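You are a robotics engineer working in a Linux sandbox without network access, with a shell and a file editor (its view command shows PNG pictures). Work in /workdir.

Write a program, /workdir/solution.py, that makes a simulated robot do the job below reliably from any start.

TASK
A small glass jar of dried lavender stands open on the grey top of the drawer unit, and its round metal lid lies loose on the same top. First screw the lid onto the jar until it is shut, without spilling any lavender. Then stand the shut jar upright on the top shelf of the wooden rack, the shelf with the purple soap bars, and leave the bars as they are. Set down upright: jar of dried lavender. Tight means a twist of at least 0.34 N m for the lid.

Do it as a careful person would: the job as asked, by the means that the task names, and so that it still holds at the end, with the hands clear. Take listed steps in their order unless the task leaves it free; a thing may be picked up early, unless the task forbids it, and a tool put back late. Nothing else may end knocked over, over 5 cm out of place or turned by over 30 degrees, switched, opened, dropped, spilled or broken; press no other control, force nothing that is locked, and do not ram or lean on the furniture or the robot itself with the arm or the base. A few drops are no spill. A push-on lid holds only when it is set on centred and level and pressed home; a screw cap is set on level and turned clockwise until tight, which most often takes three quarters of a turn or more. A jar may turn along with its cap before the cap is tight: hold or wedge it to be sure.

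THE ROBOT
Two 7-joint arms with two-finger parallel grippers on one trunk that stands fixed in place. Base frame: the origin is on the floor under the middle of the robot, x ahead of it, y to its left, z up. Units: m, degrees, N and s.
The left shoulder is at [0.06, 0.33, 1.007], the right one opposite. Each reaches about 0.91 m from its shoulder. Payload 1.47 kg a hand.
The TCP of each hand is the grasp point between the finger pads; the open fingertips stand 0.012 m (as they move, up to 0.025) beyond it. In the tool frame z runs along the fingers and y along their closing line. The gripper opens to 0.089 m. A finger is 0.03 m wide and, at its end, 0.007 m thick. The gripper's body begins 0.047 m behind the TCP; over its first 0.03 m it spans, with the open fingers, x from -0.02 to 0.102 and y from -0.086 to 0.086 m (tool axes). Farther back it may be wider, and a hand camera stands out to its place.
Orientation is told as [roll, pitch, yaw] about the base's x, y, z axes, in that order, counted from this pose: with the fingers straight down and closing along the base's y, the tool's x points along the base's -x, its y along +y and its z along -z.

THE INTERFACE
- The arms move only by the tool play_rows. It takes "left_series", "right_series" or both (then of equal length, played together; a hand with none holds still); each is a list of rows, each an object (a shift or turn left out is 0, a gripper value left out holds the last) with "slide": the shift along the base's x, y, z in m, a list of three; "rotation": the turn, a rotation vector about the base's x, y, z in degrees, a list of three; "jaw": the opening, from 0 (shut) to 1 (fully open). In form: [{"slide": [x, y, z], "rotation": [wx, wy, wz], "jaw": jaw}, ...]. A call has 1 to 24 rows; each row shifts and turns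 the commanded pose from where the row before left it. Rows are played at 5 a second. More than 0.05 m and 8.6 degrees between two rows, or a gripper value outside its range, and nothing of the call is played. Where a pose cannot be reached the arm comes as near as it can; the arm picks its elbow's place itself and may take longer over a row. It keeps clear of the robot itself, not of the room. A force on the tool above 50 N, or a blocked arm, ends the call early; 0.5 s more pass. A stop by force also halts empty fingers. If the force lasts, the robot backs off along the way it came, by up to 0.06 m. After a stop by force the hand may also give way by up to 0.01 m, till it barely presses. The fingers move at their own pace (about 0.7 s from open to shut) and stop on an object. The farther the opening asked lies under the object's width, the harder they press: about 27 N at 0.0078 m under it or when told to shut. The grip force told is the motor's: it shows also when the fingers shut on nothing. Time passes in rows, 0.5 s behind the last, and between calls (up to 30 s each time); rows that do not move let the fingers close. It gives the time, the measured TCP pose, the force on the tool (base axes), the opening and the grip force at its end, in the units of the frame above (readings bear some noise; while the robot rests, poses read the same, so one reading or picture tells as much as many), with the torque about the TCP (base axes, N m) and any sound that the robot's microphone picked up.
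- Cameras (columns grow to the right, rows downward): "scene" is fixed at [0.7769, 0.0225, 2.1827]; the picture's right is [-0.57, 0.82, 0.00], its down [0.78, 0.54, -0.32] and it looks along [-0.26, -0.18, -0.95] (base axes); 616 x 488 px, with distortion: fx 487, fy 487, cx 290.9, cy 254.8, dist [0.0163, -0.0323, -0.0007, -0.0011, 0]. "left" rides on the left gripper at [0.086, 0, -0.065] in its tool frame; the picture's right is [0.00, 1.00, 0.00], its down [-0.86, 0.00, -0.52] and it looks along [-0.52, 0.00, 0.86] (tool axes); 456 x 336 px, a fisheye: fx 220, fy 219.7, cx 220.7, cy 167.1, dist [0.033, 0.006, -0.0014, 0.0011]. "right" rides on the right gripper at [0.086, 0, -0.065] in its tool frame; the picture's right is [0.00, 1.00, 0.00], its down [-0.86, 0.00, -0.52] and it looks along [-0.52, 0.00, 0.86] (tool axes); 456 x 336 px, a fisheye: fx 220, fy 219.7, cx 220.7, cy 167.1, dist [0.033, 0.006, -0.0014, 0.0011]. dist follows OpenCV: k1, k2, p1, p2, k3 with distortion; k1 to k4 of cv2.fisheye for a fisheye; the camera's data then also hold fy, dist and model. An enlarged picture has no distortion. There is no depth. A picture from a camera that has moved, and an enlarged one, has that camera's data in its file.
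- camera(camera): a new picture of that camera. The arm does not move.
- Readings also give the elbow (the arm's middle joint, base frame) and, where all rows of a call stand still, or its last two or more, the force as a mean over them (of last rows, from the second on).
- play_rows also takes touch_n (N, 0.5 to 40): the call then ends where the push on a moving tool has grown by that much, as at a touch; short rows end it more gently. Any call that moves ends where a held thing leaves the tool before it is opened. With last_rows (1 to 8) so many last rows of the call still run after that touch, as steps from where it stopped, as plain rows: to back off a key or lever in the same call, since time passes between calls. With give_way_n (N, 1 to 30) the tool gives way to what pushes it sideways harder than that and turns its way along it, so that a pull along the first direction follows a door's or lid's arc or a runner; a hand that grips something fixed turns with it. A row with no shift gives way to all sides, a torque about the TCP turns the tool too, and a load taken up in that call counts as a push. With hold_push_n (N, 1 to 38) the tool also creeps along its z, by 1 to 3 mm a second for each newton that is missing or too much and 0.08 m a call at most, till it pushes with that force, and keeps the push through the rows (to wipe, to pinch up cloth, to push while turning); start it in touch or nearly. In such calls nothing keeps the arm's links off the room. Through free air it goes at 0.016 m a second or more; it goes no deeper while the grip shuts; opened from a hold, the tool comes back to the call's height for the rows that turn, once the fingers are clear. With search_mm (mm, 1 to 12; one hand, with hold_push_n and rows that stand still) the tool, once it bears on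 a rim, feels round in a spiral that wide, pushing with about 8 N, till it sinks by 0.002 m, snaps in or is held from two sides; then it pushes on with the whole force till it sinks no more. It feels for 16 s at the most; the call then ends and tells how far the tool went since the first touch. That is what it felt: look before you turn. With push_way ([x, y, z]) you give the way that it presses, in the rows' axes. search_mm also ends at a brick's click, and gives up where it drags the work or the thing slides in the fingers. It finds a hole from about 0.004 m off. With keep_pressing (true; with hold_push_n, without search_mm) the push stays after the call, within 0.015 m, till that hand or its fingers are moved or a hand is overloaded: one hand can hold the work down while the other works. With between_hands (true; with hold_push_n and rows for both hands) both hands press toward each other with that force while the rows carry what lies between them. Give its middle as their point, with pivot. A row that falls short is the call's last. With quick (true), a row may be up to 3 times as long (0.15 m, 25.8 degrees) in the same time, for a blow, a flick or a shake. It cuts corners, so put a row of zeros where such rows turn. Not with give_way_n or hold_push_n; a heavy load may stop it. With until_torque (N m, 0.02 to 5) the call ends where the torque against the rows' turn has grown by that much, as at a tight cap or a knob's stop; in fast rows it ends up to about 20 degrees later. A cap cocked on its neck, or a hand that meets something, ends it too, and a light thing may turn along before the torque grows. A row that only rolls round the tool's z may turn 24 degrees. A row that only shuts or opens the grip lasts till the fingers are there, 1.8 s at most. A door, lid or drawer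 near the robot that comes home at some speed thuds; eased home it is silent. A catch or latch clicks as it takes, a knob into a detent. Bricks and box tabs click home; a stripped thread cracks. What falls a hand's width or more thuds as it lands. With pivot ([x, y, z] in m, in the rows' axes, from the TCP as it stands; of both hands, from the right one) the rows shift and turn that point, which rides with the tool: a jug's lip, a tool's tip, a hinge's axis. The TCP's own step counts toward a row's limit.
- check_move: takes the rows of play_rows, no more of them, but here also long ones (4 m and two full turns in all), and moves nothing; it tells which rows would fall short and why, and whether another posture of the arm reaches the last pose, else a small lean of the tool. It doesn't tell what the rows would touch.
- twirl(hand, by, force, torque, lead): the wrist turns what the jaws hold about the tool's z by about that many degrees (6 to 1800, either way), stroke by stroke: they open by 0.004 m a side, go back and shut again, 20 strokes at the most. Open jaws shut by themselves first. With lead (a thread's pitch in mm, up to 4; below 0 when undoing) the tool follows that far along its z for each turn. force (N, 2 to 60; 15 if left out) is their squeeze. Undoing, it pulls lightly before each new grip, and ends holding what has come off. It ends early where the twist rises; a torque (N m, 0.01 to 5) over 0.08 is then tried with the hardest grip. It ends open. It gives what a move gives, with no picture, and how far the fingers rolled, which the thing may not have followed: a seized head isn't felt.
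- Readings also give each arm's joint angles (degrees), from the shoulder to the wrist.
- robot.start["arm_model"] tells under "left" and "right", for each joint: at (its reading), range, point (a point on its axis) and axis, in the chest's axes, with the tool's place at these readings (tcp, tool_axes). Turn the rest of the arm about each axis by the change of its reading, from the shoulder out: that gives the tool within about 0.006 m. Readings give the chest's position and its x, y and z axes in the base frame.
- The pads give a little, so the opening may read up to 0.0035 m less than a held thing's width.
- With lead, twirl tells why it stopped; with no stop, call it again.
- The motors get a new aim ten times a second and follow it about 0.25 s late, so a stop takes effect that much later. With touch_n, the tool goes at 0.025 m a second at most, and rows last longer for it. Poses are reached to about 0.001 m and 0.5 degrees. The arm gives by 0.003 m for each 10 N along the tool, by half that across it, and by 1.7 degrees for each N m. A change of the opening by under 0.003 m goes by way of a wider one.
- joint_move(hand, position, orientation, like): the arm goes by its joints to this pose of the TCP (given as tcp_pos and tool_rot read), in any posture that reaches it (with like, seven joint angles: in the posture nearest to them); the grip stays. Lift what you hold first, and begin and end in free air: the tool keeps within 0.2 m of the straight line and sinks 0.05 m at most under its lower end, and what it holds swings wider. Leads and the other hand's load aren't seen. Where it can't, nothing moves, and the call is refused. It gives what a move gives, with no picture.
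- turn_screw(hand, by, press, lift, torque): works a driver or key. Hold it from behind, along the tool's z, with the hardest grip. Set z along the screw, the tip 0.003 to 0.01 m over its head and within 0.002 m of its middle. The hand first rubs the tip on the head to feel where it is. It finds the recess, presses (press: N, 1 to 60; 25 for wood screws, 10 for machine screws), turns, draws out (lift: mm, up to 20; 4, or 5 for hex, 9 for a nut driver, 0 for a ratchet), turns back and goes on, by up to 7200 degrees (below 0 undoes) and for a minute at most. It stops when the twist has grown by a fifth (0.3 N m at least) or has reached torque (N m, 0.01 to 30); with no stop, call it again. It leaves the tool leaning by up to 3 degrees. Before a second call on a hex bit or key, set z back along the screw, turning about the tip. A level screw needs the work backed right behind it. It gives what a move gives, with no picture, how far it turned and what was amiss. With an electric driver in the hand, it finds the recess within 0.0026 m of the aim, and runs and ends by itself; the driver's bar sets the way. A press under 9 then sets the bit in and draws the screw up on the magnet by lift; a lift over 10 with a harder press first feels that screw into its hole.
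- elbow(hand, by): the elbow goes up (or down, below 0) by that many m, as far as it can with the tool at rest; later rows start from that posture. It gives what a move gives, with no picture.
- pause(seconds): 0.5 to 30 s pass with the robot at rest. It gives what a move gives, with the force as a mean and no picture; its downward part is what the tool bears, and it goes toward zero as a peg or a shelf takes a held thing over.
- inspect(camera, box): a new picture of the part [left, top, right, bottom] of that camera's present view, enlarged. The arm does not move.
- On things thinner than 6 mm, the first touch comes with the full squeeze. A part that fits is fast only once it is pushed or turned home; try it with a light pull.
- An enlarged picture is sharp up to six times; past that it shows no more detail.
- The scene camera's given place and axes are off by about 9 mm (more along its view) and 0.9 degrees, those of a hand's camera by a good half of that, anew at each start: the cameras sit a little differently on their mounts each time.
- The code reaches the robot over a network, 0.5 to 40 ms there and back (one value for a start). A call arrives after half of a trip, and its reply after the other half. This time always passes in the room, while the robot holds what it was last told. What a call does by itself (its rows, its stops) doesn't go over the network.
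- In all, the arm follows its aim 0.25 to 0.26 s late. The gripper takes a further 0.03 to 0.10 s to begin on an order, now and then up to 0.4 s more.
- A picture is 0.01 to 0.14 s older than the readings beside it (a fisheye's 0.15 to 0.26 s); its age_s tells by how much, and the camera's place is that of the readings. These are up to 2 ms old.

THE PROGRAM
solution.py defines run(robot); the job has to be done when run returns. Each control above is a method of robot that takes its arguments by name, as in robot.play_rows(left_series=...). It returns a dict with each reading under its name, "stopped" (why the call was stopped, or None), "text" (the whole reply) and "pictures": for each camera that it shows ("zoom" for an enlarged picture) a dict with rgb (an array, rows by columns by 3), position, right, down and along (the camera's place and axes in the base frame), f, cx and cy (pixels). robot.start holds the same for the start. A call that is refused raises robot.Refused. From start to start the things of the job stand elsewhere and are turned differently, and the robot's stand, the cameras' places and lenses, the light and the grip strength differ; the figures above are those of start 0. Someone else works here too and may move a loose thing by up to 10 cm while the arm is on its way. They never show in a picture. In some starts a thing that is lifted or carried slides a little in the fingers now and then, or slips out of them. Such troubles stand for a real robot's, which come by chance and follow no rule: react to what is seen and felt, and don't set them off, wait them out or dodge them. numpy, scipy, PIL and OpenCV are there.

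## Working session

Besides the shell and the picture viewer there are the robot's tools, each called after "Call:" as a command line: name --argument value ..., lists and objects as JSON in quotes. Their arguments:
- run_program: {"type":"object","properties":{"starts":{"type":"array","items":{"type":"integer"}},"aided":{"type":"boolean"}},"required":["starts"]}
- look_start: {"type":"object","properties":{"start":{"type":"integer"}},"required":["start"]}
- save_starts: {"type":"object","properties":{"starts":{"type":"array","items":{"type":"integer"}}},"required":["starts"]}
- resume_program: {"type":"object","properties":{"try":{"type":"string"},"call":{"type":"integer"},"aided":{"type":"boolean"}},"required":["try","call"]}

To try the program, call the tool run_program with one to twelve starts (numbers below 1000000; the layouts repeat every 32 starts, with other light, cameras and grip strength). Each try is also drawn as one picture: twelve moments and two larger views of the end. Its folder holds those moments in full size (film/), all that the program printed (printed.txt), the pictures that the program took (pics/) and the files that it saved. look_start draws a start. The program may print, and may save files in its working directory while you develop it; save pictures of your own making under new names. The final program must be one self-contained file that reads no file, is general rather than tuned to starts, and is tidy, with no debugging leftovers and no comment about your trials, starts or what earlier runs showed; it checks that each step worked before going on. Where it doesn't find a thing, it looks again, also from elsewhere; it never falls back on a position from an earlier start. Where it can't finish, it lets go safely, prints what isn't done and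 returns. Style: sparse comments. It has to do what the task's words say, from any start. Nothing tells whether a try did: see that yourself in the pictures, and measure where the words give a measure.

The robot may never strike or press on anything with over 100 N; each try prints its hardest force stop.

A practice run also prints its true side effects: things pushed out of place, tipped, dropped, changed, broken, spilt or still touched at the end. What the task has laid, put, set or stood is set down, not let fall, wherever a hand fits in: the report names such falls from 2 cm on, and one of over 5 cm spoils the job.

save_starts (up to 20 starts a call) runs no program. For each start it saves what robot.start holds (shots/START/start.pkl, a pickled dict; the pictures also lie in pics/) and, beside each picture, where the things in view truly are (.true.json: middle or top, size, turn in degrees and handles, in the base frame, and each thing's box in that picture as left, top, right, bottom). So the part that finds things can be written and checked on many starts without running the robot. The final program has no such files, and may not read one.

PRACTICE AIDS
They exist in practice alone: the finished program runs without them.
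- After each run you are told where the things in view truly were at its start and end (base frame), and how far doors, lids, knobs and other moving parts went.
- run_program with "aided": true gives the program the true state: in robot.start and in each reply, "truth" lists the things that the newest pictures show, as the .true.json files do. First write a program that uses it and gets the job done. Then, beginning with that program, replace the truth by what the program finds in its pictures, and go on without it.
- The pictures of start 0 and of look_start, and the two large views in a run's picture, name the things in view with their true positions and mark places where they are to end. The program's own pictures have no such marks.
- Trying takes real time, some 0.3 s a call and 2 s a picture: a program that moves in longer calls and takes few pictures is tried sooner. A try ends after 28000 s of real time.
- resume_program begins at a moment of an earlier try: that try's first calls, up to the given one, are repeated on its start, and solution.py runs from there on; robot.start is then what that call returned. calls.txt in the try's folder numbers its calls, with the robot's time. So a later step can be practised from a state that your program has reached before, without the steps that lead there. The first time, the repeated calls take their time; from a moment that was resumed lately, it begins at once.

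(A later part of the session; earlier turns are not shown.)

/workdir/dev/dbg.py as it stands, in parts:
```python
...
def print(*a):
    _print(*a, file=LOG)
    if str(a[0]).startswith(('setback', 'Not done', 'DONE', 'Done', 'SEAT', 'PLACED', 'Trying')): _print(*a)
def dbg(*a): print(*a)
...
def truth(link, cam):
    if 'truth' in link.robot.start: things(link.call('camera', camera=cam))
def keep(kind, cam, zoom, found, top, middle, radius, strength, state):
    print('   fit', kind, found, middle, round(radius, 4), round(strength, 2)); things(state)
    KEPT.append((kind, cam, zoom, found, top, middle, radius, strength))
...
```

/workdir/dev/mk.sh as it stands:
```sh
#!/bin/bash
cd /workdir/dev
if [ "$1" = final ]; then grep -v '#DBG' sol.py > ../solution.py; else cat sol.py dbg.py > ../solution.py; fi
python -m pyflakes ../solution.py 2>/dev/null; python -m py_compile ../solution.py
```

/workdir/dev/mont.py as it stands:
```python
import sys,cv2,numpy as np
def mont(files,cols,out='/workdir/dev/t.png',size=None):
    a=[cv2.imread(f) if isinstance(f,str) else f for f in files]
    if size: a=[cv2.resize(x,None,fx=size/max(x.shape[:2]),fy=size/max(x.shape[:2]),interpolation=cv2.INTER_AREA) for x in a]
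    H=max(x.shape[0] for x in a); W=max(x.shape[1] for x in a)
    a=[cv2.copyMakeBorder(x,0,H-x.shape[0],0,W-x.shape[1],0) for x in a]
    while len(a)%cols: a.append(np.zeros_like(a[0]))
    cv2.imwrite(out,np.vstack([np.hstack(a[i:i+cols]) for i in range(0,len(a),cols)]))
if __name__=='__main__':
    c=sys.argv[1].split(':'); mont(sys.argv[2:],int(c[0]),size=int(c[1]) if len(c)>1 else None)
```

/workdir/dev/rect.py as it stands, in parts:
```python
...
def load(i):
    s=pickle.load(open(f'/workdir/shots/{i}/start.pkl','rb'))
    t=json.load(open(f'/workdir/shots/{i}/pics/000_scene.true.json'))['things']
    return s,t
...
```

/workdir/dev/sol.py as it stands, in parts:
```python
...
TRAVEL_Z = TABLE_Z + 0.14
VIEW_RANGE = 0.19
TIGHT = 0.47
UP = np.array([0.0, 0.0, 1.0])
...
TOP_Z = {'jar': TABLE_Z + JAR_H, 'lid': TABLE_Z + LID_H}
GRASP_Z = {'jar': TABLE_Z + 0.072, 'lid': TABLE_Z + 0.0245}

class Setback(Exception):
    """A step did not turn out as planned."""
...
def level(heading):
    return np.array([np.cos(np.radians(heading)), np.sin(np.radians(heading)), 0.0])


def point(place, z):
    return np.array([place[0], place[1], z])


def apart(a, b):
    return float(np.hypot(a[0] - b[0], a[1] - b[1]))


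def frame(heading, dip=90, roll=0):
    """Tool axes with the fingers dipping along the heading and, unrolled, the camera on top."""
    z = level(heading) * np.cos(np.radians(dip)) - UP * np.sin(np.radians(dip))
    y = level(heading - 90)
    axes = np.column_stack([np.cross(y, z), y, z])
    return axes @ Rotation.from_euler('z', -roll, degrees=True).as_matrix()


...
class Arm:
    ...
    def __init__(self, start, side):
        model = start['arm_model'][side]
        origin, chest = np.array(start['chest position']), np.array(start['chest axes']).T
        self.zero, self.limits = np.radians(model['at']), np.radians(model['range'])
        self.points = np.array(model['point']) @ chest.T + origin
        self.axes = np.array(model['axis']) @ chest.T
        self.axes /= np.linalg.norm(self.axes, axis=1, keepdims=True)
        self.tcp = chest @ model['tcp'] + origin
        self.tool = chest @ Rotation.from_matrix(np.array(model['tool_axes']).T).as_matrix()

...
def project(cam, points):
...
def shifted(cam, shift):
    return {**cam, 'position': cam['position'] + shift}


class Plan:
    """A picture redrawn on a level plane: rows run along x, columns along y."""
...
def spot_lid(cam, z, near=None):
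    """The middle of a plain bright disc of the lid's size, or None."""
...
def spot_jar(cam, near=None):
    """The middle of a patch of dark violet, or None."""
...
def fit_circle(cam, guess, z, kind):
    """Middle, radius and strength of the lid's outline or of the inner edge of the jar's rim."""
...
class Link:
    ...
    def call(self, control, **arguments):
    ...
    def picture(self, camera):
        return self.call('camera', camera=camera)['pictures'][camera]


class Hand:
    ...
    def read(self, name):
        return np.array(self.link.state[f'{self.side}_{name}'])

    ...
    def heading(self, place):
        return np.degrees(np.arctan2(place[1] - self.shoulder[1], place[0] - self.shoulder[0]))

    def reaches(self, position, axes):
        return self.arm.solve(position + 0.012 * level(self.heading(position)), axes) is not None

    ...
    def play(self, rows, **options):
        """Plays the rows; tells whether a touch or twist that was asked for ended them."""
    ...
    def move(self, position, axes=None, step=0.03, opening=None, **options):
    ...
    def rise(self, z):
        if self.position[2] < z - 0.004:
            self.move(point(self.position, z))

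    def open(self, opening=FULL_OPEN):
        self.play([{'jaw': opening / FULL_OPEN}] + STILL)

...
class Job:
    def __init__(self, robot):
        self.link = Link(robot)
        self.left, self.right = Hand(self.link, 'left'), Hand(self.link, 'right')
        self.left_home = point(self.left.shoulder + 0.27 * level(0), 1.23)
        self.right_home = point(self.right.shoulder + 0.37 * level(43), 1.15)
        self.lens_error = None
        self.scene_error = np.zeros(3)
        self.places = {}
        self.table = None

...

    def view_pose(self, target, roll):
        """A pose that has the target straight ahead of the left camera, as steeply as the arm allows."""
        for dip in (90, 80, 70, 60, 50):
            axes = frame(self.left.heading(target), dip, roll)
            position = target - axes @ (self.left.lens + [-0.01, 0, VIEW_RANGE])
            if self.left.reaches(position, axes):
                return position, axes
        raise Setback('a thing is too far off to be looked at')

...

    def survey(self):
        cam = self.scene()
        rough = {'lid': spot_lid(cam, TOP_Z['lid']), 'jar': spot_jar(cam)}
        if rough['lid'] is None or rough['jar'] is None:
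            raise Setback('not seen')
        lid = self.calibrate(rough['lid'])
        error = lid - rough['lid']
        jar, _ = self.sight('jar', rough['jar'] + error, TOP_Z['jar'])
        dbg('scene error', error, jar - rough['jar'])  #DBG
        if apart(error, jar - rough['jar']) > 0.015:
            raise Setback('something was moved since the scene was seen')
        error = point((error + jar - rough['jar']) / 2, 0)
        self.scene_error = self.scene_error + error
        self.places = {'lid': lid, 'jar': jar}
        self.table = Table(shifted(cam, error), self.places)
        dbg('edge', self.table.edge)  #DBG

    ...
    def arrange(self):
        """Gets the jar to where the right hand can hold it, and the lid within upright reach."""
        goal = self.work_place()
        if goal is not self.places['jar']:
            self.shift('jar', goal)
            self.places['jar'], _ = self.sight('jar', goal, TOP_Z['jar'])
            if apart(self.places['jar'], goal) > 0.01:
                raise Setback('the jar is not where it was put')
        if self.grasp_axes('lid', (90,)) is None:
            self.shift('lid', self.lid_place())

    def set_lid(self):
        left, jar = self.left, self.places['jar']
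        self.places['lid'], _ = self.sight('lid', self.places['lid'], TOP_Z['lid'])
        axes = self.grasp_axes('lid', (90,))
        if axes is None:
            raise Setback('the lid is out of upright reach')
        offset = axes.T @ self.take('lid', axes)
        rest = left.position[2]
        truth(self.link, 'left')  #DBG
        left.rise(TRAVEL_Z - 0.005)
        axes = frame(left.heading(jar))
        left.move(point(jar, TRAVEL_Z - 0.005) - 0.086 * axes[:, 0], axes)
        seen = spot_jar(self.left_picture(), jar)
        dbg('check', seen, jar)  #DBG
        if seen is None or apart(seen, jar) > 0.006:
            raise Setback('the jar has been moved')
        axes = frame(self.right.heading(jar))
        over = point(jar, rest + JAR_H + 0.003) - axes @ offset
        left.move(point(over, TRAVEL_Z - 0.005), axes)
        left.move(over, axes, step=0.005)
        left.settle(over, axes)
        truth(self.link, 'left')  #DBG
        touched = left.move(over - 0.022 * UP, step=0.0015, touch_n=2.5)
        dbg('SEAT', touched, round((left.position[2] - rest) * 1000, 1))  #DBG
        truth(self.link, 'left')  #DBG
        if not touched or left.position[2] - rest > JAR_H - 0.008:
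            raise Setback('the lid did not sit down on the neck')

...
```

Call:
run_program --starts '[9]' --aided true

```text
start 9: the program ran to its end; ended at 48 s after 40 calls; force stops 0; side effects: lavender jar/cap is still touched; picture: runs/016_start9/film.png
truly, at the start (base frame, m): jar of lavender middle [0.451, 0.181, 0.946], turned 88.0 degrees; top shelf of the curing rack top [0.69, -0.325, 1.25], turned -90.0 degrees; lavender soap bar middle [0.502, -0.36, 1.281], turned -95.0 degrees; lavender soap bar middle [0.573, -0.361, 1.281], turned -90.0 degrees; charcoal swirl soap bar middle [0.506, -0.358, 1.031], turned -91.0 degrees; charcoal swirl soap bar middle [0.5, -0.247, 1.031], turned -92.0 degrees; charcoal swirl soap bar middle [0.58, -0.36, 1.031], turned -85.0 degrees; charcoal swirl soap bar middle [0.572, -0.247, 1.031], turned -84.0 degrees; lavender soap bar middle [0.647, -0.254, 1.281], turned -95.0 degrees; round charcoal soap middle [0.49, 0.336, 0.912], turned -20.0 degrees; round charcoal soap middle [0.49, 0.42, 0.912], turned -90.0 degrees; charcoal swirl soap bar middle [0.649, -0.254, 1.031], turned -87.0 degrees; round charcoal soap middle [0.57, 0.328, 0.912], turned 120.0 degrees; lavender soap bar middle [0.73, -0.36, 1.281], turned -90.0 degrees; round charcoal soap middle [0.57, 0.412, 0.912], turned 50.0 degrees; lavender soap bar middle [0.726, -0.253, 1.281], turned -93.0 degrees
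truly, at the end (base frame, m): jar of lavender middle [0.451, 0.181, 0.946], turned 88.0 degrees; top shelf of the curing rack top [0.69, -0.325, 1.25], turned -90.0 degrees; lid middle [0.454, 0.18, 1.001], turned -25.0 degrees; lavender soap bar middle [0.502, -0.36, 1.281], turned -95.0 degrees; round charcoal soap middle [0.49, 0.336, 0.912], turned -20.0 degrees; round charcoal soap middle [0.57, 0.328, 0.912], turned 120.0 degrees; pen middle [0.47, -0.03, 0.905], turned -20.0 degrees; lavender soap bar middle [0.573, -0.361, 1.281], turned -90.0 degrees; round charcoal soap middle [0.49, 0.42, 0.912], turned -90.0 degrees; charcoal swirl soap bar middle [0.506, -0.358, 1.031], turned -91.0 degrees; charcoal swirl soap bar middle [0.5, -0.247, 1.031], turned -92.0 degrees; round charcoal soap middle [0.57, 0.412, 0.912], turned 50.0 degrees; rubber stamp middle [0.62, -0.04, 0.939], turned -90.0 degrees; top base unit drawer middle [0.637, 0.17, 0.779], slid to 0.0 (shut 0.0, open 0.475); pad of batch records middle [0.71, 0.33, 0.904], turned -90.0 degrees; charcoal swirl soap bar middle [0.58, -0.36, 1.031], turned -85.0 degrees
truly, parts that move: top base unit drawer slides from 0 (shut) to 475 (open) mm: 0 at the start, 0 to 0 on the way, 0 at the end; second base unit drawer slides from 0 (shut) to 475 (open) mm: 0 at the start, 0 to 0 on the way, 0 at the end
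SEAT True 92.7
Not done: the lid did not sit down on the neck.
```

```bash
cd /workdir; cut -c1-200 runs/016_start9/log.txt
```

```text
1 j l 2.3 [0.3305, 0.3303, 1.2292] [0.1, 0.0, 90.3] [  0 -30   0 100   0 110 -90] w 0.0887 0.0 [0.5, 0.9, -0.1] [-0.01, -0.01, 0.0]
2 j l 4.8 [0.3698, 0.3302, 1.2003] [0.0, 0.0, 179.9] [  0 -26   0 103   0 103   0] w 0.0887 0.1 [0.4, -0.1, 0.2] [0.03, -0.01, -0.02]
   spot_lid [0.556 0.056] 0.101
   spot_jar [0.432 0.18 ] 0.943
4 p l 8.4 [0.5351, 0.1289, 1.0395] [0.1, 0.2, 106.1] [ 15   7   9  96  -1  76 -50] w 0.0887 0.1 [0.57, -0.55, 0.27] [0.0, -0.01, -0.01]
   spot_lid [0.574 0.058] 0.146
6 p l 9.6 [0.553, 0.1314, 1.0407] [-0.2, -0.5, 107.1] [ 15  11   8  92  -2  78 -50] w 0.0887 0.0 [0.35, 0.02, 0.07] [0.02, 0.02, 0.02]
   spot_lid [0.574 0.056] 0.125
   fit lid [0.574 0.056] [0.5753 0.0581] 0.0287 0.98
      T jar [0.451, 0.181, 0.946] yaw 88.0 tilt 0 [0.9, 0.993]
      T lid [0.57, 0.06, 0.907] yaw -90.0 tilt 0 [0.9, 0.915]
9 p l 13.0 [0.5025, 0.0374, 1.0421] [0.1, 0.2, -162.5] [27 10  7 92 -1 77 52] w 0.0887 0.1 [0.16, -0.32, -0.12] [0.01, 0.02, 0.01]
   spot_lid [0.5713 0.0641] 0.116
   fit lid [0.5713 0.0641] [0.5726 0.0649] 0.0287 0.98
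      T jar [0.451, 0.181, 0.946] yaw 88.0 tilt 0 [0.9, 0.993]
      T lid [0.57, 0.06, 0.907] yaw -90.0 tilt 0 [0.9, 0.915]
12 p l 15.2 [0.5044, 0.0993, 1.0391] [0.2, 0.2, 152.3] [ 20   4   7 100   0  75   0] w 0.0887 0.1 [0.12, 0.24, -0.26] [-0.02, 0.01, -0.01]
   spot_lid [0.5746 0.0629] 0.131
   fit lid [0.5746 0.0629] [0.5754 0.062 ] 0.0287 0.98
      T jar [0.451, 0.181, 0.946] yaw 88.0 tilt 0 [0.9, 0.993]
      T lid [0.57, 0.06, 0.907] yaw -90.0 tilt 0 [0.9, 0.915]
calibrate [570.5802  60.148   -3.369    3.9047] [ 0.0028 -0.0241  0.0191 -0.015  -0.0219  0.0391]
15 p l 17.7 [0.3762, 0.2113, 1.1189] [-0.2, 0.1, 159.7] [ 17 -26   3 117   1  89  -1] w 0.0887 0.2 [-0.1, -0.04, -0.07] [-0.02, -0.01, -0.01]
   spot_jar [0.4503 0.1853] 0.997
   fit jar [0.4531 0.1817] [0.4535 0.1801] 0.0223 0.93
      T jar [0.451, 0.181, 0.946] yaw 88.0 tilt 0 [0.9, 0.993]
      T lid [0.57, 0.06, 0.907] yaw -90.0 tilt 0 [0.9, 0.915]
scene error [0.0146 0.0041] [ 0.0218 -0.0011]
edge 0.3999999999999999
18 p l 20.1 [0.5031, 0.098, 1.039] [0.2, -0.1, 152.1] [ 20   4   8 100   0  76   0] w 0.0887 0.0 [0.33, -0.25, 0.01] [0.0, 0.03, -0.01]
   spot_lid [0.5706 0.0601] 0.13
   fit lid [0.5706 0.0601] [0.5707 0.0603] 0.0287 0.98
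      T jar [0.451, 0.181, 0.946] yaw 88.0 tilt 0 [0.9, 0.993]
      T lid [0.57, 0.06, 0.907] yaw -90.0 tilt 0 [0.9, 0.915]
21 p l 21.8 [0.5693, 0.0593, 1.0408] [-0.3, -0.1, 167.0] [22 20  7 78 -3 82 17] w 0.079 0.0 [0.4, 0.06, 0.27] [-0.01, 0.0, 0.01]
22 p l 22.9 [0.5712, 0.0605, 1.0399] [-0.1, 0.1, 167.3] [22 20  7 79 -3 81 17] w 0.079 0.1 [-0.19, 0.19, -0.3] [0.01, 0.02, -0.01]
23 p l 24.0 [0.5712, 0.0605, 1.0399] [-0.1, 0.1, 167.3] [22 20  7 79 -3 81 17] w 0.079 0.1 [-0.07, -0.06, -0.08] [0.03, -0.01, 0.0]
24 p l 25.1 [0.5713, 0.0605, 1.0399] [0.3, -0.2, 166.8] [22 21  7 78 -2 81 16] w 0.079 0.1 [-0.04, -0.15, 0.17] [-0.03, -0.02, 0.0]
25 p l 30.4 [0.5718, 0.0603, 0.925] [-0.1, 0.1, 167.3] [22 23  7 94 -3 63 17] w 0.079 0.1 [-0.5, 0.0, 0.0] [0.03, -0.02, -0.01]
26 p l 31.3 [0.5717, 0.0603, 0.9253] [-0.1, 0.1, 167.3] [22 23  7 94 -3 63 17] w 0.079 0.2 [0.19, 0.12, -0.1] [0.01, -0.01, 0.04]
27 p l 32.5 [0.5708, 0.0598, 0.9244] [-0.1, 0.1, 167.3] [22 23  7 94 -3 63 17] w 0.079 0.0 [0.0, 0.06, 0.52] [0.0, -0.01, 0.01]
28 p l 33.6 [0.5704, 0.0607, 0.9254] [0.3, -0.2, 166.8] [22 23  7 94 -3 63 16] w 0.079 0.1 [0.31, 0.28, 0.07] [-0.02, 0.01, 0.0]
29 p l 34.7 [0.5708, 0.0598, 0.9244] [-0.1, 0.1, 167.3] [22 23  7 94 -3 63 17] w 0.079 0.0 [0.19, -0.16, -0.17] [0.01, -0.02, -0.05]
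30 p l 36.2 [0.5708, 0.0598, 0.9245] [-0.1, 0.1, 167.3] [22 23  7 94 -3 63 17] w 0.0567 20.9 [-0.02, -0.19, 0.04] [0.0, 0.0, 0.0]
      T jar [0.451, 0.181, 0.946] yaw 88.0 tilt 0 [0.9, 0.993]
      T lid [0.57, 0.06, 0.908] yaw -90.0 tilt 0 [0.9, 0.915]
32 p l 37.9 [0.5698, 0.062, 1.0331] [-0.1, 0.1, 167.3] [22 20  7 80 -3 80 17] w 0.0567 21.0 [-0.34, 0.37, 0.35] [0.0, -0.03, 0.02]
33 p l 40.6 [0.3744, 0.2105, 1.0361] [-0.1, -0.1, 159.3] [ 20 -28   1 132   0  76   0] w 0.0567 20.9 [-0.31, 0.63, -0.12] [0.03, -0.01, 0.01]
   spot_jar [0.4515 0.1861] 0.985
check [0.4525 0.1815] [0.4535 0.1801]
35 p l 43.5 [0.4517, 0.1788, 1.0356] [0.2, 0.1, -128.0] [  8 -12  12 118   2  73  71] w 0.0567 20.7 [0.0, -0.03, -0.53] [0.0, 0.0, 0.01]
36 p l 45.3 [0.4533, 0.1803, 1.0196] [0.1, 0.1, -127.5] [  8 -11  12 120   2  71  71] w 0.0567 20.9 [-0.09, -0.09, 0.23] [-0.01, 0.01, -0.03]
37 p l 46.4 [0.4533, 0.1802, 1.0206] [0.2, 0.1, -127.5] [  8 -11  12 120   2  71  71] w 0.0567 21.0 [0.19, 0.06, -0.2] [-0.02, -0.05, -0.03]
      T jar [0.451, 0.181, 0.946] yaw 88.0 tilt 0 [0.9, 0.993]
      T lid [0.453, 0.18, 1.004] yaw -25.0 tilt 0 [0.996, 1.012]
39 p l 47.9 [0.4547, 0.1809, 1.0172] [0.1, 0.1, -127.5] [  8 -11  12 120   2  70  71] w 0.0567 20.9 [0.3, -0.7, 0.0] [0.02, 0.03, 0.02]
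   > stopped in row 5 (left hand): the force on the tool changed by as much as was asked; the commanded pose now lies on the row's line, as far along as the tool got
SEAT True 92.7
      T jar [0.451, 0.181, 0.946] yaw 88.0 tilt 0 [0.9, 0.993]
      T lid [0.454, 0.18, 1.001] yaw -25.0 tilt 0 [0.993, 1.008]
Not done: the lid did not sit down on the neck.
```

```bash
cd /workdir/dev; cat > vl.py <<'EOF'
import sys,pickle,glob
from sol import *
import sol
sol.dbg=lambda *a:None
from mont import mont
ims=[]
for f in sys.argv[2:]:
    for kind,cam,zoom,found,top,middle,radius,strength in pickle.load(open(f'../runs/{f}/looks.pkl','rb')):
        if sys.argv[1] not in ('all',kind): continue
        p=Plan(zoom,middle,0.04,top,0.0002); im=p.rgb.astype(np.uint8)[:,:,::-1].copy()
        for k in range(24): cv2.circle(im,tuple((200+level(k*15)[:2]*radius/0.0002).astype(int).tolist()),1,(0,0,255),-1)
        cv2.putText(im,f'{f} {radius:.4f} {strength:.2f}',(5,15),0,0.5,(0,0,255),1)
        ims.append(im); print(kind,zoom['position'],zoom['along'],cam['position'],zoom['f'],zoom['cx'],zoom['cy'],zoom['rgb'].shape)
mont(ims,min(4,len(ims)))
EOF
python vl.py all 016_start9
```

```text
lid [0.5786 0.0488 1.1044] [-0.1515  0.5009 -0.8522] [0.5786 0.0488 1.1045] 706.9 214.1 657.0 (456, 456, 3)
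lid [0.5849 0.0635 1.1069] [-0.4903 -0.1574 -0.8572] [0.5849 0.0635 1.1069] 722.3 255.6 633.4 (456, 456, 3)
lid [0.5808 0.0598 1.1043] [-0.4558  0.2354 -0.8584] [0.5808 0.0598 1.1043] 712.6 232.7 655.4 (456, 456, 3)
jar [0.45258562 0.17880667 1.18358049] [-0.4817  0.1808 -0.8575] [0.45258562 0.17880667 1.18358049] 727.5 243.6 688.2 (456, 456, 3)
lid [0.57479551 0.05612563 1.10331951] [-0.459   0.239  -0.8557] [0.57479551 0.05602563 1.10331951] 703.2 243.0 659.5 (456, 456, 3)
```

View /workdir/dev/t.png

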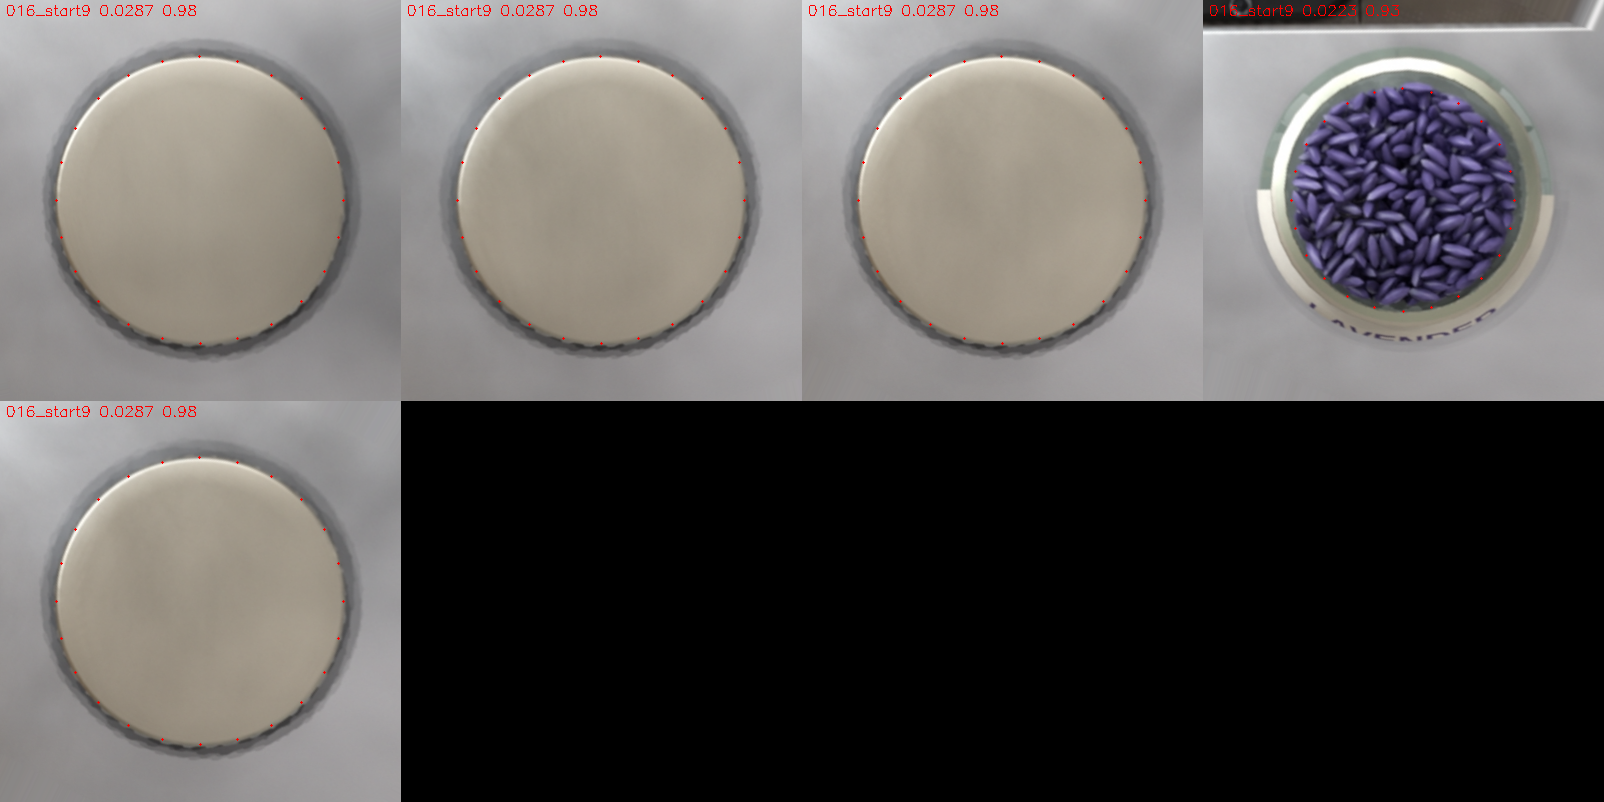

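```bash
cd /workdir/dev; python - <<'EOF'
s=open('sol.py').read()
s=s.replace("VIEW_RANGE = 0.19\n","")
s=s.replace("GRASP_Z = {","VIEW_RANGE = {'jar': 0.12, 'lid': 0.19}\nGRASP_Z = {")
s=s.replace("        self.lens_error = None\n        self.scene_error","        self.lens_error = {'jar': np.zeros(3), 'lid': np.zeros(3)}\n        self.scene_error")
a=s.index("    def view_pose"); b=s.index("    def survey")
s=s[:a]+'''    def view_pose(self, kind, target, roll):
        """A pose that has the target straight ahead of the left camera, as steeply as the arm allows."""
        ahead = self.left.lens + self.lens_error[kind] + [-0.01, 0, VIEW_RANGE[kind]]
        for dip in (90, 80, 70, 60, 50):
            axes = frame(self.left.heading(target), dip, roll)
            if self.left.reaches(target - axes @ ahead, axes):
                return target - axes @ ahead, axes
        raise Setback(f'the {kind} is too far off to be looked at')

    def sight(self, kind, guess, top=None, roll=0):
        """Brings the left camera over the thing and returns the middle and radius of its top."""
        top = top or TOP_Z[kind]
        for _ in range(4):
            self.left.rise(TRAVEL_Z)
            self.left.move(*self.view_pose(kind, point(guess, top), roll))
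            correction = self.left.axes @ self.lens_error[kind]
            cam = shifted(self.link.picture('left'), correction)
            found = spot_lid(cam, top, guess) if kind == 'lid' else spot_jar(cam, guess)
            if found is None:
                break
            centred, guess = apart(found, guess) < 0.009, found
            if centred:
                pixel, half = project(cam, point(found, top))[0], cam['f'] * 0.042 / VIEW_RANGE[kind]
                box = np.clip([pixel - half, pixel + half], 0, cam['rgb'].shape[1::-1]).astype(int)
                zoom = self.link.call('inspect', camera='left', box=box.ravel().tolist())['pictures']['zoom']
                middle, radius, strength = fit_circle(shifted(zoom, correction), found, top, kind)
                keep(kind, cam, shifted(zoom, correction), found, top, middle, radius, strength, self.link.state)  #DBG
                if strength > 0.35:
                    return middle, radius
        raise Setback(f'the {kind} was not found by the hand camera')

    def calibrate(self, kind, guess):
        """Finds the thing, and how the left camera sits on its mount, from three rolled views."""
        rows, seen = [], []
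        for roll in (-45, 45, 0):
            guess, _ = self.sight(kind, guess, roll=roll)
            axes = self.left.axes
            effect = axes[:2, :2] - np.outer(axes[:2, 2], axes[2, :2]) / axes[2, 2]
            rows.append(np.hstack([np.eye(2), -effect]))
            seen.append(guess)
        rows, seen = np.vstack(rows), np.hstack(seen)
        solution = np.linalg.lstsq(rows, seen, rcond=None)[0]
        dbg('calibrate', solution * 1000, (rows @ solution - seen) * 1000)  #DBG
        if abs(rows @ solution - seen).max() > 0.001:
            raise Setback(f'the {kind} moved while it was measured')
        self.lens_error[kind] = self.lens_error[kind] + point(solution[2:], 0)
        return solution[:2]

'''+s[b:]
s=s.replace("""        lid = self.calibrate(rough['lid'])
""","""        lid = self.calibrate('lid', rough['lid'])
        self.lens_error['jar'] = 0.85 * self.lens_error['lid']
""")
s=s.replace("self.sight('jar', rough['jar'] + error, TOP_Z['jar'])","self.sight('jar', rough['jar'] + error)")
s=s.replace("""            self.places['jar'], _ = self.sight('jar', goal, TOP_Z['jar'])
            if apart(self.places['jar'], goal) > 0.01:
                raise Setback('the jar is not where it was put')
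""","""        self.places['jar'] = self.calibrate('jar', goal)
        if apart(self.places['jar'], goal) > 0.01:
            raise Setback('the jar is not at the work place')
""")
s=s.replace("self.sight('lid', self.places['lid'], TOP_Z['lid'])","self.sight('lid', self.places['lid'])")
a=s.index("        left.rise(TRAVEL_Z - 0.005)"); b=s.index("        axes = frame(self.right.heading(jar))\n        over")
s=s[:a]+'''        self.places['jar'], _ = self.sight('jar', jar)
        if apart(self.places['jar'], jar) > 0.01:
            raise Setback('the jar has been moved')
        jar = self.places['jar']
'''+s[b:]
s=s.replace("        left.move(point(over, TRAVEL_Z - 0.005), axes)\n","        left.move(point(over, TRAVEL_Z), axes)\n        hook(self, over, axes, rest)  #DBG\n")
open('sol.py','w').write(s)
EOF
cat >> dbg.py <<'EOF'
def hook(*a): pass
EOF
./mk.sh; cat >> ../solution.py <<'EOF'
def hook(job, over, axes, rest):
    L=job.left
    for d in [(0,0),(1,0),(-1,0),(0,1),(0,-1),(1.6,0),(-1.6,0),(0,1.6),(0,-1.6),(2.3,0),(-2.3,0),(0,2.3),(0,-2.3)]:
        P=over+np.array([*d,0])/1000
        L.move(P+0.012*UP); L.move(P+0.006*UP); L.move(P+0.002*UP); L.move(P); p0=L.position
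        L.move(P-0.02*UP,step=0.0015,touch_n=2)
        p1=L.position
        L.play([{'slide':[0,0,-0.0012]},{},{}])
        F=[];T=[]
        for k in range(5):
            job.link.call('pause',seconds=0.5); F.append(L.read('mean force')); T.append(L.read('ft_torque'))
        print('SEAT',d,'above',((p0-over)*1000).round(1),'touch',((p1-over)*1000).round(1),'press',((L.position-over)*1000).round(1),'F',np.mean(F,0).round(1),'T',np.mean(T,0).round(3))
        truth(job.link,'left')
        L.move(point(L.position,over[2]+0.004),step=0.005)
    raise Setback('end')
EOF
```

```text
(no output)
```

Call:
run_program --starts '[9]' --aided true

```text
start 9: the program ran to its end; ended at 244 s after 214 calls; force stops 0; side effects: lavender jar/cap is still touched; picture: runs/017_start9/film.png
truly, at the start (base frame, m): jar of lavender middle [0.451, 0.181, 0.946], turned 88.0 degrees; top shelf of the curing rack top [0.69, -0.325, 1.25], turned -90.0 degrees; lavender soap bar middle [0.502, -0.36, 1.281], turned -95.0 degrees; lavender soap bar middle [0.573, -0.361, 1.281], turned -90.0 degrees; charcoal swirl soap bar middle [0.506, -0.358, 1.031], turned -91.0 degrees; charcoal swirl soap bar middle [0.5, -0.247, 1.031], turned -92.0 degrees; charcoal swirl soap bar middle [0.58, -0.36, 1.031], turned -85.0 degrees; charcoal swirl soap bar middle [0.572, -0.247, 1.031], turned -84.0 degrees; lavender soap bar middle [0.647, -0.254, 1.281], turned -95.0 degrees; round charcoal soap middle [0.49, 0.336, 0.912], turned -20.0 degrees; round charcoal soap middle [0.49, 0.42, 0.912], turned -90.0 degrees; charcoal swirl soap bar middle [0.649, -0.254, 1.031], turned -87.0 degrees; round charcoal soap middle [0.57, 0.328, 0.912], turned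 120.0 degrees; lavender soap bar middle [0.73, -0.36, 1.281], turned -90.0 degrees; round charcoal soap middle [0.57, 0.412, 0.912], turned 50.0 degrees; lavender soap bar middle [0.726, -0.253, 1.281], turned -93.0 degrees
truly, at the end (base frame, m): jar of lavender middle [0.45, 0.177, 0.961], turned 88.0 degrees; top shelf of the curing rack top [0.69, -0.325, 1.25], turned -90.0 degrees; lid middle [0.45, 0.177, 1.006], turned -26.0 degrees; lavender soap bar middle [0.502, -0.36, 1.281], turned -95.0 degrees; round charcoal soap middle [0.49, 0.336, 0.912], turned -20.0 degrees; round charcoal soap middle [0.57, 0.328, 0.912], turned 120.0 degrees; pen middle [0.47, -0.03, 0.905], turned -20.0 degrees; lavender soap bar middle [0.573, -0.361, 1.281], turned -90.0 degrees; round charcoal soap middle [0.49, 0.42, 0.912], turned -90.0 degrees; charcoal swirl soap bar middle [0.506, -0.358, 1.031], turned -91.0 degrees; charcoal swirl soap bar middle [0.5, -0.247, 1.031], turned -92.0 degrees; round charcoal soap middle [0.57, 0.412, 0.912], turned 50.0 degrees; rubber stamp middle [0.62, -0.04, 0.939], turned -90.0 degrees; top base unit drawer middle [0.637, 0.17, 0.779], slid to 0.0 (shut 0.0, open 0.475); pad of batch records middle [0.71, 0.33, 0.904], turned -90.0 degrees; charcoal swirl soap bar middle [0.58, -0.36, 1.031], turned -85.0 degrees
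truly, parts that move: top base unit drawer slides from 0 (shut) to 475 (open) mm: 0 at the start, 0 to 0 on the way, 0 at the end; second base unit drawer slides from 0 (shut) to 475 (open) mm: 0 at the start, 0 to 0 on the way, 0 at the end
SEAT (0, 0) above [0.  0.2 0. ] touch [ 0.5 -0.5 -3.4] press [ 0.5 -0.5 -3.6] F [0.1 0.  2.7] T [ 0.074 -0.01  -0.002]
SEAT (1, 0) above [ 0.8 -0.   0.1] touch [  0.6  -1.  -11.7] press [  0.6  -1.1 -11.8] F [-0.3 -0.2  2.5] T [ 0.04  -0.036  0.002]
SEAT (-1, 0) above [-1.3  0.3 -0.8] touch [ -0.9  -0.1 -11.9] press [ -1.   -0.2 -11.9] F [ 0.1  0.1 -0.3] T [ 0.04  -0.04   0.012]
SEAT (0, 1) above [0.  1.5 0. ] touch [ -0.9   0.8 -11.7] press [ -1.3   1.3 -11.9] F [-0.2 -0.3  2.5] T [ 0.032 -0.044 -0.002]
SEAT (0, -1) above [-0.6 -1.2  0.4] touch [ -0.2  -1.1 -11.5] press [  0.6  -1.6 -11.8] F [ 0.2 -0.  -0.9] T [ 0.004 -0.038 -0.004]
SEAT (1.6, 0) above [ 0.9 -0.3 -0.2] touch [  1.2  -0.5 -11.3] press [  1.4  -0.6 -11.7] F [ 0.1 -0.3  1.8] T [ 0.006 -0.066  0.002]
SEAT (-1.6, 0) above [-1.8 -0.1 -0.4] touch [ -1.9  -0.  -11.6] press [ -1.6  -0.1 -11.9] F [ 0.2 -0.3  2.3] T [ 0.01  -0.052 -0.004]
SEAT (0, 1.6) above [-0.2  1.8  0. ] touch [  0.6   2.  -11.8] press [  0.9   1.8 -11.9] F [ 0.2 -0.2  2.4] T [ 0.002 -0.048 -0.014]
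SEAT (0, -1.6) above [-0.4 -1.8 -0.2] touch [ -0.6  -2.  -11.9] press [ -1.2  -2.7 -12. ] F [0.6 0.1 2.2] T [ 0.01  -0.062  0.   ]
SEAT (2.3, 0) above [ 2.   0.4 -0.4] touch [  1.4   0.5 -11.7] press [  1.7   0.4 -12.1] F [ 0.2 -0.   1.9] T [ 0.004 -0.036 -0.002]
SEAT (-2.3, 0) above [-2.5  0.1 -0.2] touch [ -2.9   0.1 -11.6] press [ -2.6  -0.  -11.9] F [ 0.6 -0.3  2.3] T [-0.004 -0.046  0.012]
SEAT (0, 2.3) above [ 0.3  1.5 -0.5] touch [  0.7   4.  -11.7] press [  0.6   2.7 -12. ] F [ 0.1 -0.1 -0.3] T [-0.014 -0.046  0.016]
SEAT (0, -2.3) above [-0.4 -2.7  0.4] touch [  0.3  -2.8 -11.7] press [  0.6  -2.9 -11.9] F [ 0.6 -0.1  2.3] T [-0.018 -0.04  -0.006]
Not done: end.
```

```bash
cd /workdir; grep -v "^[0-9]* p l\|spot_\|stopped in" runs/017_start9/log.txt | cut -c1-200 | tail -62
```

```text
      T jar [0.451, 0.181, 0.946] yaw 88.0 tilt 0 [0.9, 0.993]
      T lid [0.57, 0.06, 0.907] yaw -90.0 tilt 0 [0.9, 0.915]
scene error [0.0146 0.0042] [0.021  0.0005]
edge 0.3999999999999999
   fit jar [0.4544 0.1804] [0.4526 0.1801] 0.0229 0.81
      T jar [0.451, 0.181, 0.946] yaw 88.0 tilt 0 [0.9, 0.993]
      T lid [0.57, 0.06, 0.907] yaw -90.0 tilt 0 [0.9, 0.915]
   fit jar [0.4539 0.1836] [0.4526 0.1822] 0.023 0.91
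      T jar [0.451, 0.181, 0.946] yaw 88.0 tilt 0 [0.9, 0.993]
      T lid [0.57, 0.06, 0.907] yaw -90.0 tilt 0 [0.9, 0.915]
   fit jar [0.4552 0.1822] [0.4534 0.1813] 0.023 0.85
      T jar [0.451, 0.181, 0.946] yaw 88.0 tilt 0 [0.9, 0.993]
      T lid [0.57, 0.06, 0.907] yaw -90.0 tilt 0 [0.9, 0.915]
calibrate [451.5573 181.1833  -1.4908   0.5971] [ 0.1366  0.0124  0.0903  0.1082 -0.2269 -0.1206]
   fit lid [0.5706 0.0602] [0.5706 0.0601] 0.0287 0.97
      T jar [0.451, 0.181, 0.946] yaw 88.0 tilt 0 [0.9, 0.993]
      T lid [0.57, 0.06, 0.907] yaw -90.0 tilt 0 [0.9, 0.915]
      T jar [0.451, 0.181, 0.946] yaw 88.0 tilt 0 [0.9, 0.993]
      T lid [0.57, 0.06, 0.908] yaw -90.0 tilt 0 [0.9, 0.915]
   fit jar [0.4537 0.1822] [0.4517 0.1811] 0.0231 0.87
      T jar [0.451, 0.181, 0.946] yaw 88.0 tilt 0 [0.9, 0.993]
      T lid [0.386, 0.211, 1.033] yaw -98.0 tilt 0 [1.025, 1.041]
SEAT (0, 0) above [0.  0.2 0. ] touch [ 0.5 -0.5 -3.4] press [ 0.5 -0.5 -3.6] F [0.1 0.  2.7] T [ 0.074 -0.01  -0.002]
      T jar [0.451, 0.181, 0.946] yaw 88.0 tilt 0 [0.9, 0.993]
      T lid [0.452, 0.18, 1.0] yaw -26.0 tilt 0 [0.993, 1.008]
SEAT (1, 0) above [ 0.8 -0.   0.1] touch [  0.6  -1.  -11.7] press [  0.6  -1.1 -11.8] F [-0.3 -0.2  2.5] T [ 0.04  -0.036  0.002]
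      T jar [0.452, 0.179, 0.947] yaw 88.0 tilt 0 [0.9, 0.993]
      T lid [0.452, 0.179, 0.992] yaw -26.0 tilt 0 [0.984, 1.0]
SEAT (-1, 0) above [-1.3  0.3 -0.8] touch [ -0.9  -0.1 -11.9] press [ -1.   -0.2 -11.9] F [ 0.1  0.1 -0.3] T [ 0.04  -0.04   0.012]
      T jar [0.45, 0.18, 0.947] yaw 88.0 tilt 0 [0.9, 0.993]
      T lid [0.45, 0.18, 0.992] yaw -26.0 tilt 0 [0.984, 1.0]
SEAT (0, 1) above [0.  1.5 0. ] touch [ -0.9   0.8 -11.7] press [ -1.3   1.3 -11.9] F [-0.2 -0.3  2.5] T [ 0.032 -0.044 -0.002]
      T jar [0.45, 0.182, 0.947] yaw 88.0 tilt 0 [0.9, 0.993]
      T lid [0.45, 0.182, 0.992] yaw -26.0 tilt 0 [0.984, 1.0]
SEAT (0, -1) above [-0.6 -1.2  0.4] touch [ -0.2  -1.1 -11.5] press [  0.6  -1.6 -11.8] F [ 0.2 -0.  -0.9] T [ 0.004 -0.038 -0.004]
      T jar [0.452, 0.179, 0.947] yaw 88.0 tilt 0 [0.9, 0.993]
      T lid [0.452, 0.179, 0.992] yaw -26.0 tilt 0 [0.984, 1.0]
SEAT (1.6, 0) above [ 0.9 -0.3 -0.2] touch [  1.2  -0.5 -11.3] press [  1.4  -0.6 -11.7] F [ 0.1 -0.3  1.8] T [ 0.006 -0.066  0.002]
      T jar [0.453, 0.18, 0.947] yaw 88.0 tilt 0 [0.9, 0.993]
      T lid [0.453, 0.18, 0.992] yaw -26.0 tilt 0 [0.984, 1.0]
SEAT (-1.6, 0) above [-1.8 -0.1 -0.4] touch [ -1.9  -0.  -11.6] press [ -1.6  -0.1 -11.9] F [ 0.2 -0.3  2.3] T [ 0.01  -0.052 -0.004]
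      T jar [0.45, 0.18, 0.946] yaw 88.0 tilt 0 [0.9, 0.993]
      T lid [0.45, 0.18, 0.992] yaw -26.0 tilt 0 [0.984, 1.0]
SEAT (0, 1.6) above [-0.2  1.8  0. ] touch [  0.6   2.  -11.8] press [  0.9   1.8 -11.9] F [ 0.2 -0.2  2.4] T [ 0.002 -0.048 -0.014]
      T jar [0.452, 0.182, 0.946] yaw 88.0 tilt 0 [0.9, 0.993]
      T lid [0.452, 0.182, 0.992] yaw -26.0 tilt 0 [0.984, 1.0]
SEAT (0, -1.6) above [-0.4 -1.8 -0.2] touch [ -0.6  -2.  -11.9] press [ -1.2  -2.7 -12. ] F [0.6 0.1 2.2] T [ 0.01  -0.062  0.   ]
      T jar [0.45, 0.178, 0.946] yaw 88.0 tilt 0 [0.9, 0.993]
      T lid [0.45, 0.178, 0.992] yaw -26.0 tilt 0 [0.984, 1.0]
SEAT (2.3, 0) above [ 2.   0.4 -0.4] touch [  1.4   0.5 -11.7] press [  1.7   0.4 -12.1] F [ 0.2 -0.   1.9] T [ 0.004 -0.036 -0.002]
      T jar [0.453, 0.181, 0.946] yaw 88.0 tilt 0 [0.9, 0.993]
      T lid [0.453, 0.181, 0.992] yaw -26.0 tilt 0 [0.984, 1.0]
SEAT (-2.3, 0) above [-2.5  0.1 -0.2] touch [ -2.9   0.1 -11.6] press [ -2.6  -0.  -11.9] F [ 0.6 -0.3  2.3] T [-0.004 -0.046  0.012]
      T jar [0.449, 0.181, 0.946] yaw 88.0 tilt 0 [0.9, 0.993]
      T lid [0.449, 0.181, 0.992] yaw -26.0 tilt 0 [0.984, 1.0]
SEAT (0, 2.3) above [ 0.3  1.5 -0.5] touch [  0.7   4.  -11.7] press [  0.6   2.7 -12. ] F [ 0.1 -0.1 -0.3] T [-0.014 -0.046  0.016]
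      T jar [0.452, 0.183, 0.947] yaw 88.0 tilt 0 [0.9, 0.993]
      T lid [0.452, 0.183, 0.992] yaw -26.0 tilt 0 [0.984, 1.0]
SEAT (0, -2.3) above [-0.4 -2.7  0.4] touch [  0.3  -2.8 -11.7] press [  0.6  -2.9 -11.9] F [ 0.6 -0.1  2.3] T [-0.018 -0.04  -0.006]
      T jar [0.452, 0.178, 0.946] yaw 88.0 tilt 0 [0.9, 0.993]
      T lid [0.452, 0.178, 0.992] yaw -26.0 tilt 0 [0.984, 1.0]
Not done: end.
```

```bash
cd /workdir; grep -v "spot_\|stopped in\|   T " runs/017_start9/log.txt | cut -c1-170 | awk '/^SEAT \(0, 0\)/{c=1} c{print; n++} n>22{exit}'; grep -B9 "^SEAT (0, 0)" runs/017_start9/log.txt | cut -c1-170
```

```text
SEAT (0, 0) above [0.  0.2 0. ] touch [ 0.5 -0.5 -3.4] press [ 0.5 -0.5 -3.6] F [0.1 0.  2.7] T [ 0.074 -0.01  -0.002]
58 p l 64.1 [0.4531, 0.1805, 1.0231] [-0.1, -0.1, -128.0] [  9 -11  11 119   2  72  71] w 0.0569 20.7 [-0.32, 0.07, 0.03] [-0.03, -0.01, -0.01]
59 p l 65.2 [0.4522, 0.1823, 1.0334] [-0.1, -0.1, -127.9] [  9 -12  11 118   2  74  71] w 0.0569 20.3 [-0.28, 0.27, 0.08] [0.0, 0.03, 0.02]
60 p l 66.3 [0.4535, 0.1809, 1.0264] [-0.1, -0.1, -128.0] [  9 -11  11 119   2  72  71] w 0.0569 20.1 [-0.09, 0.26, 0.11] [0.01, 0.02, 0.01]
61 p l 67.4 [0.4533, 0.1828, 1.023] [-0.1, -0.1, -127.9] [  9 -11  11 120   2  72  71] w 0.0569 20.5 [-0.13, 0.23, 0.03] [-0.02, -0.04, 0.05]
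62 p l 68.5 [0.4529, 0.1815, 1.0209] [-0.1, -0.1, -128.0] [  9 -11  11 120   2  71  71] w 0.0569 20.4 [-0.34, 0.05, 0.28] [-0.01, -0.01, -0.01]
63 p l 71.2 [0.4527, 0.1805, 1.0091] [-0.1, 0.0, -128.0] [  9 -11  11 122   2  69  71] w 0.0569 20.7 [0.3, 0.5, 0.2] [0.01, -0.06, 0.0]
64 p l 72.3 [0.4527, 0.1804, 1.0091] [-0.1, 0.0, -128.0] [  9 -11  11 122   2  69  71] w 0.0569 20.7 [-0.49, 0.07, 2.4] [0.04, -0.04, 0.02]
SEAT (1, 0) above [ 0.8 -0.   0.1] touch [  0.6  -1.  -11.7] press [  0.6  -1.1 -11.8] F [-0.3 -0.2  2.5] T [ 0.04  -0.036  0.002]
71 p l 79.1 [0.4531, 0.1812, 1.0242] [-0.1, -0.1, -127.9] [  9 -11  11 119   2  72  71] w 0.0569 21.0 [-0.1, -0.03, -1.77] [0.0, 0.03, -0.03]
72 p l 80.2 [0.451, 0.181, 1.0325] [-0.1, -0.1, -128.0] [  9 -12  11 118   2  73  71] w 0.0569 20.8 [0.1, 0.3, -1.98] [0.0, -0.02, -0.01]
73 p l 81.3 [0.4508, 0.1815, 1.0271] [-0.1, 0.0, -128.0] [  9 -12  11 119   2  72  71] w 0.0569 20.6 [0.26, 0.01, -1.4] [-0.02, -0.02, 0.03]
74 p l 82.4 [0.4507, 0.1816, 1.0232] [-0.1, -0.1, -128.0] [  9 -12  11 120   2  72  71] w 0.0569 20.4 [0.02, 0.02, -1.58] [0.01, -0.01, 0.0]
75 p l 83.5 [0.4508, 0.1818, 1.02] [-0.1, -0.1, -128.0] [  9 -12  11 120   2  71  71] w 0.0569 20.6 [-0.11, -0.26, -1.7] [-0.04, 0.01, -0.01]
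76 p l 86.0 [0.4512, 0.1814, 1.0089] [-0.1, 0.1, -127.9] [  9 -11  11 122   2  69  71] w 0.0569 21.0 [0.3, 0.1, -0.5] [0.06, -0.08, 0.03]
77 p l 87.1 [0.4511, 0.1813, 1.0089] [-0.1, 0.0, -128.0] [  9 -11  11 122   2  69  71] w 0.0569 21.0 [0.36, 0.28, -0.13] [0.02, -0.05, -0.02]
SEAT (-1, 0) above [-1.3  0.3 -0.8] touch [ -0.9  -0.1 -11.9] press [ -1.   -0.2 -11.9] F [ 0.1  0.1 -0.3] T [ 0.04  -0.04   0.012]
84 p l 93.9 [0.4514, 0.1819, 1.0233] [-0.1, -0.1, -127.9] [  9 -12  11 120   2  72  71] w 0.0569 21.3 [0.05, 0.18, -1.82] [0.0, 0.01, 0.02]
85 p l 95.0 [0.4524, 0.1829, 1.0327] [-0.1, -0.1, -127.9] [  9 -12  11 118   2  73  71] w 0.0569 20.6 [-0.03, -0.1, -1.53] [-0.02, 0.01, 0.03]
86 p l 96.2 [0.4517, 0.182, 1.027] [-0.1, -0.1, -128.0] [  9 -12  11 119   2  72  71] w 0.0569 20.6 [0.15, -0.07, -1.7] [-0.04, -0.04, 0.0]
87 p l 97.3 [0.4526, 0.1817, 1.0222] [-0.1, -0.1, -127.9] [  9 -11  11 120   2  72  71] w 0.0569 20.3 [0.0, -0.32, -1.97] [0.02, -0.02, 0.04]
88 p l 98.4 [0.4521, 0.183, 1.0208] [-0.1, -0.1, -127.9] [  9 -12  11 120   2  71  71] w 0.0569 20.5 [-0.15, -0.47, -1.42] [-0.01, -0.01, -0.01]
89 p l 101.2 [0.4512, 0.1823, 1.0091] [-0.2, -0.1, -127.9] [  9 -11  11 122   2  70  71] w 0.0569 20.9 [0.5, 0.2, -0.7] [0.01, 0.01, 0.01]
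      T lid [0.386, 0.211, 1.033] yaw -98.0 tilt 0 [1.025, 1.041]
45 p l 50.6 [0.4527, 0.1812, 1.0398] [-0.1, -0.1, -127.9] [  9 -12  11 117   2  74  71] w 0.0569 20.9 [0.37, 0.08, 0.07] [-0.04, 0.04, 0.03]
46 p l 51.8 [0.4512, 0.1817, 1.0331] [-0.1, -0.1, -127.9] [  9 -12  11 118   2  73  71] w 0.0569 20.6 [0.19, 0.23, 0.07] [0.04, 0.0, 0.02]
47 p l 52.9 [0.452, 0.1817, 1.0268] [-0.1, -0.1, -128.0] [  9 -12  11 119   2  72  71] w 0.0569 21.3 [-0.08, 0.13, 0.03] [0.01, -0.02, 0.01]
48 p l 54.0 [0.4523, 0.1818, 1.0219] [-0.1, -0.1, -128.0] [  9 -11  11 120   2  72  71] w 0.0569 20.7 [-0.02, -0.23, -0.05] [-0.01, 0.0, 0.04]
49 p l 55.1 [0.4521, 0.1817, 1.0208] [-0.1, -0.1, -128.0] [  9 -11  11 120   2  71  71] w 0.0569 20.4 [0.28, -0.11, 0.38] [0.01, 0.0, -0.02]
50 p l 56.6 [0.4526, 0.181, 1.0174] [-0.1, 0.0, -128.0] [  9 -11  11 120   2  71  71] w 0.0569 20.3 [0.5, 0.2, 0.2] [0.01, -0.01, -0.02]
   > stopped in row 5 (left hand): the force on the tool changed by as much as was asked; the commanded pose now lies on the row's line, as far along as the tool got
51 p l 57.7 [0.4527, 0.181, 1.0173] [-0.1, 0.0, -128.0] [  9 -11  11 120   2  71  71] w 0.0569 20.7 [0.1, -0.05, 1.92] [0.08, 0.01, 0.02]
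SEAT (0, 0) above [0.  0.2 0. ] touch [ 0.5 -0.5 -3.4] press [ 0.5 -0.5 -3.6] F [0.1 0.  2.7] T [ 0.074 -0.01  -0.002]
```

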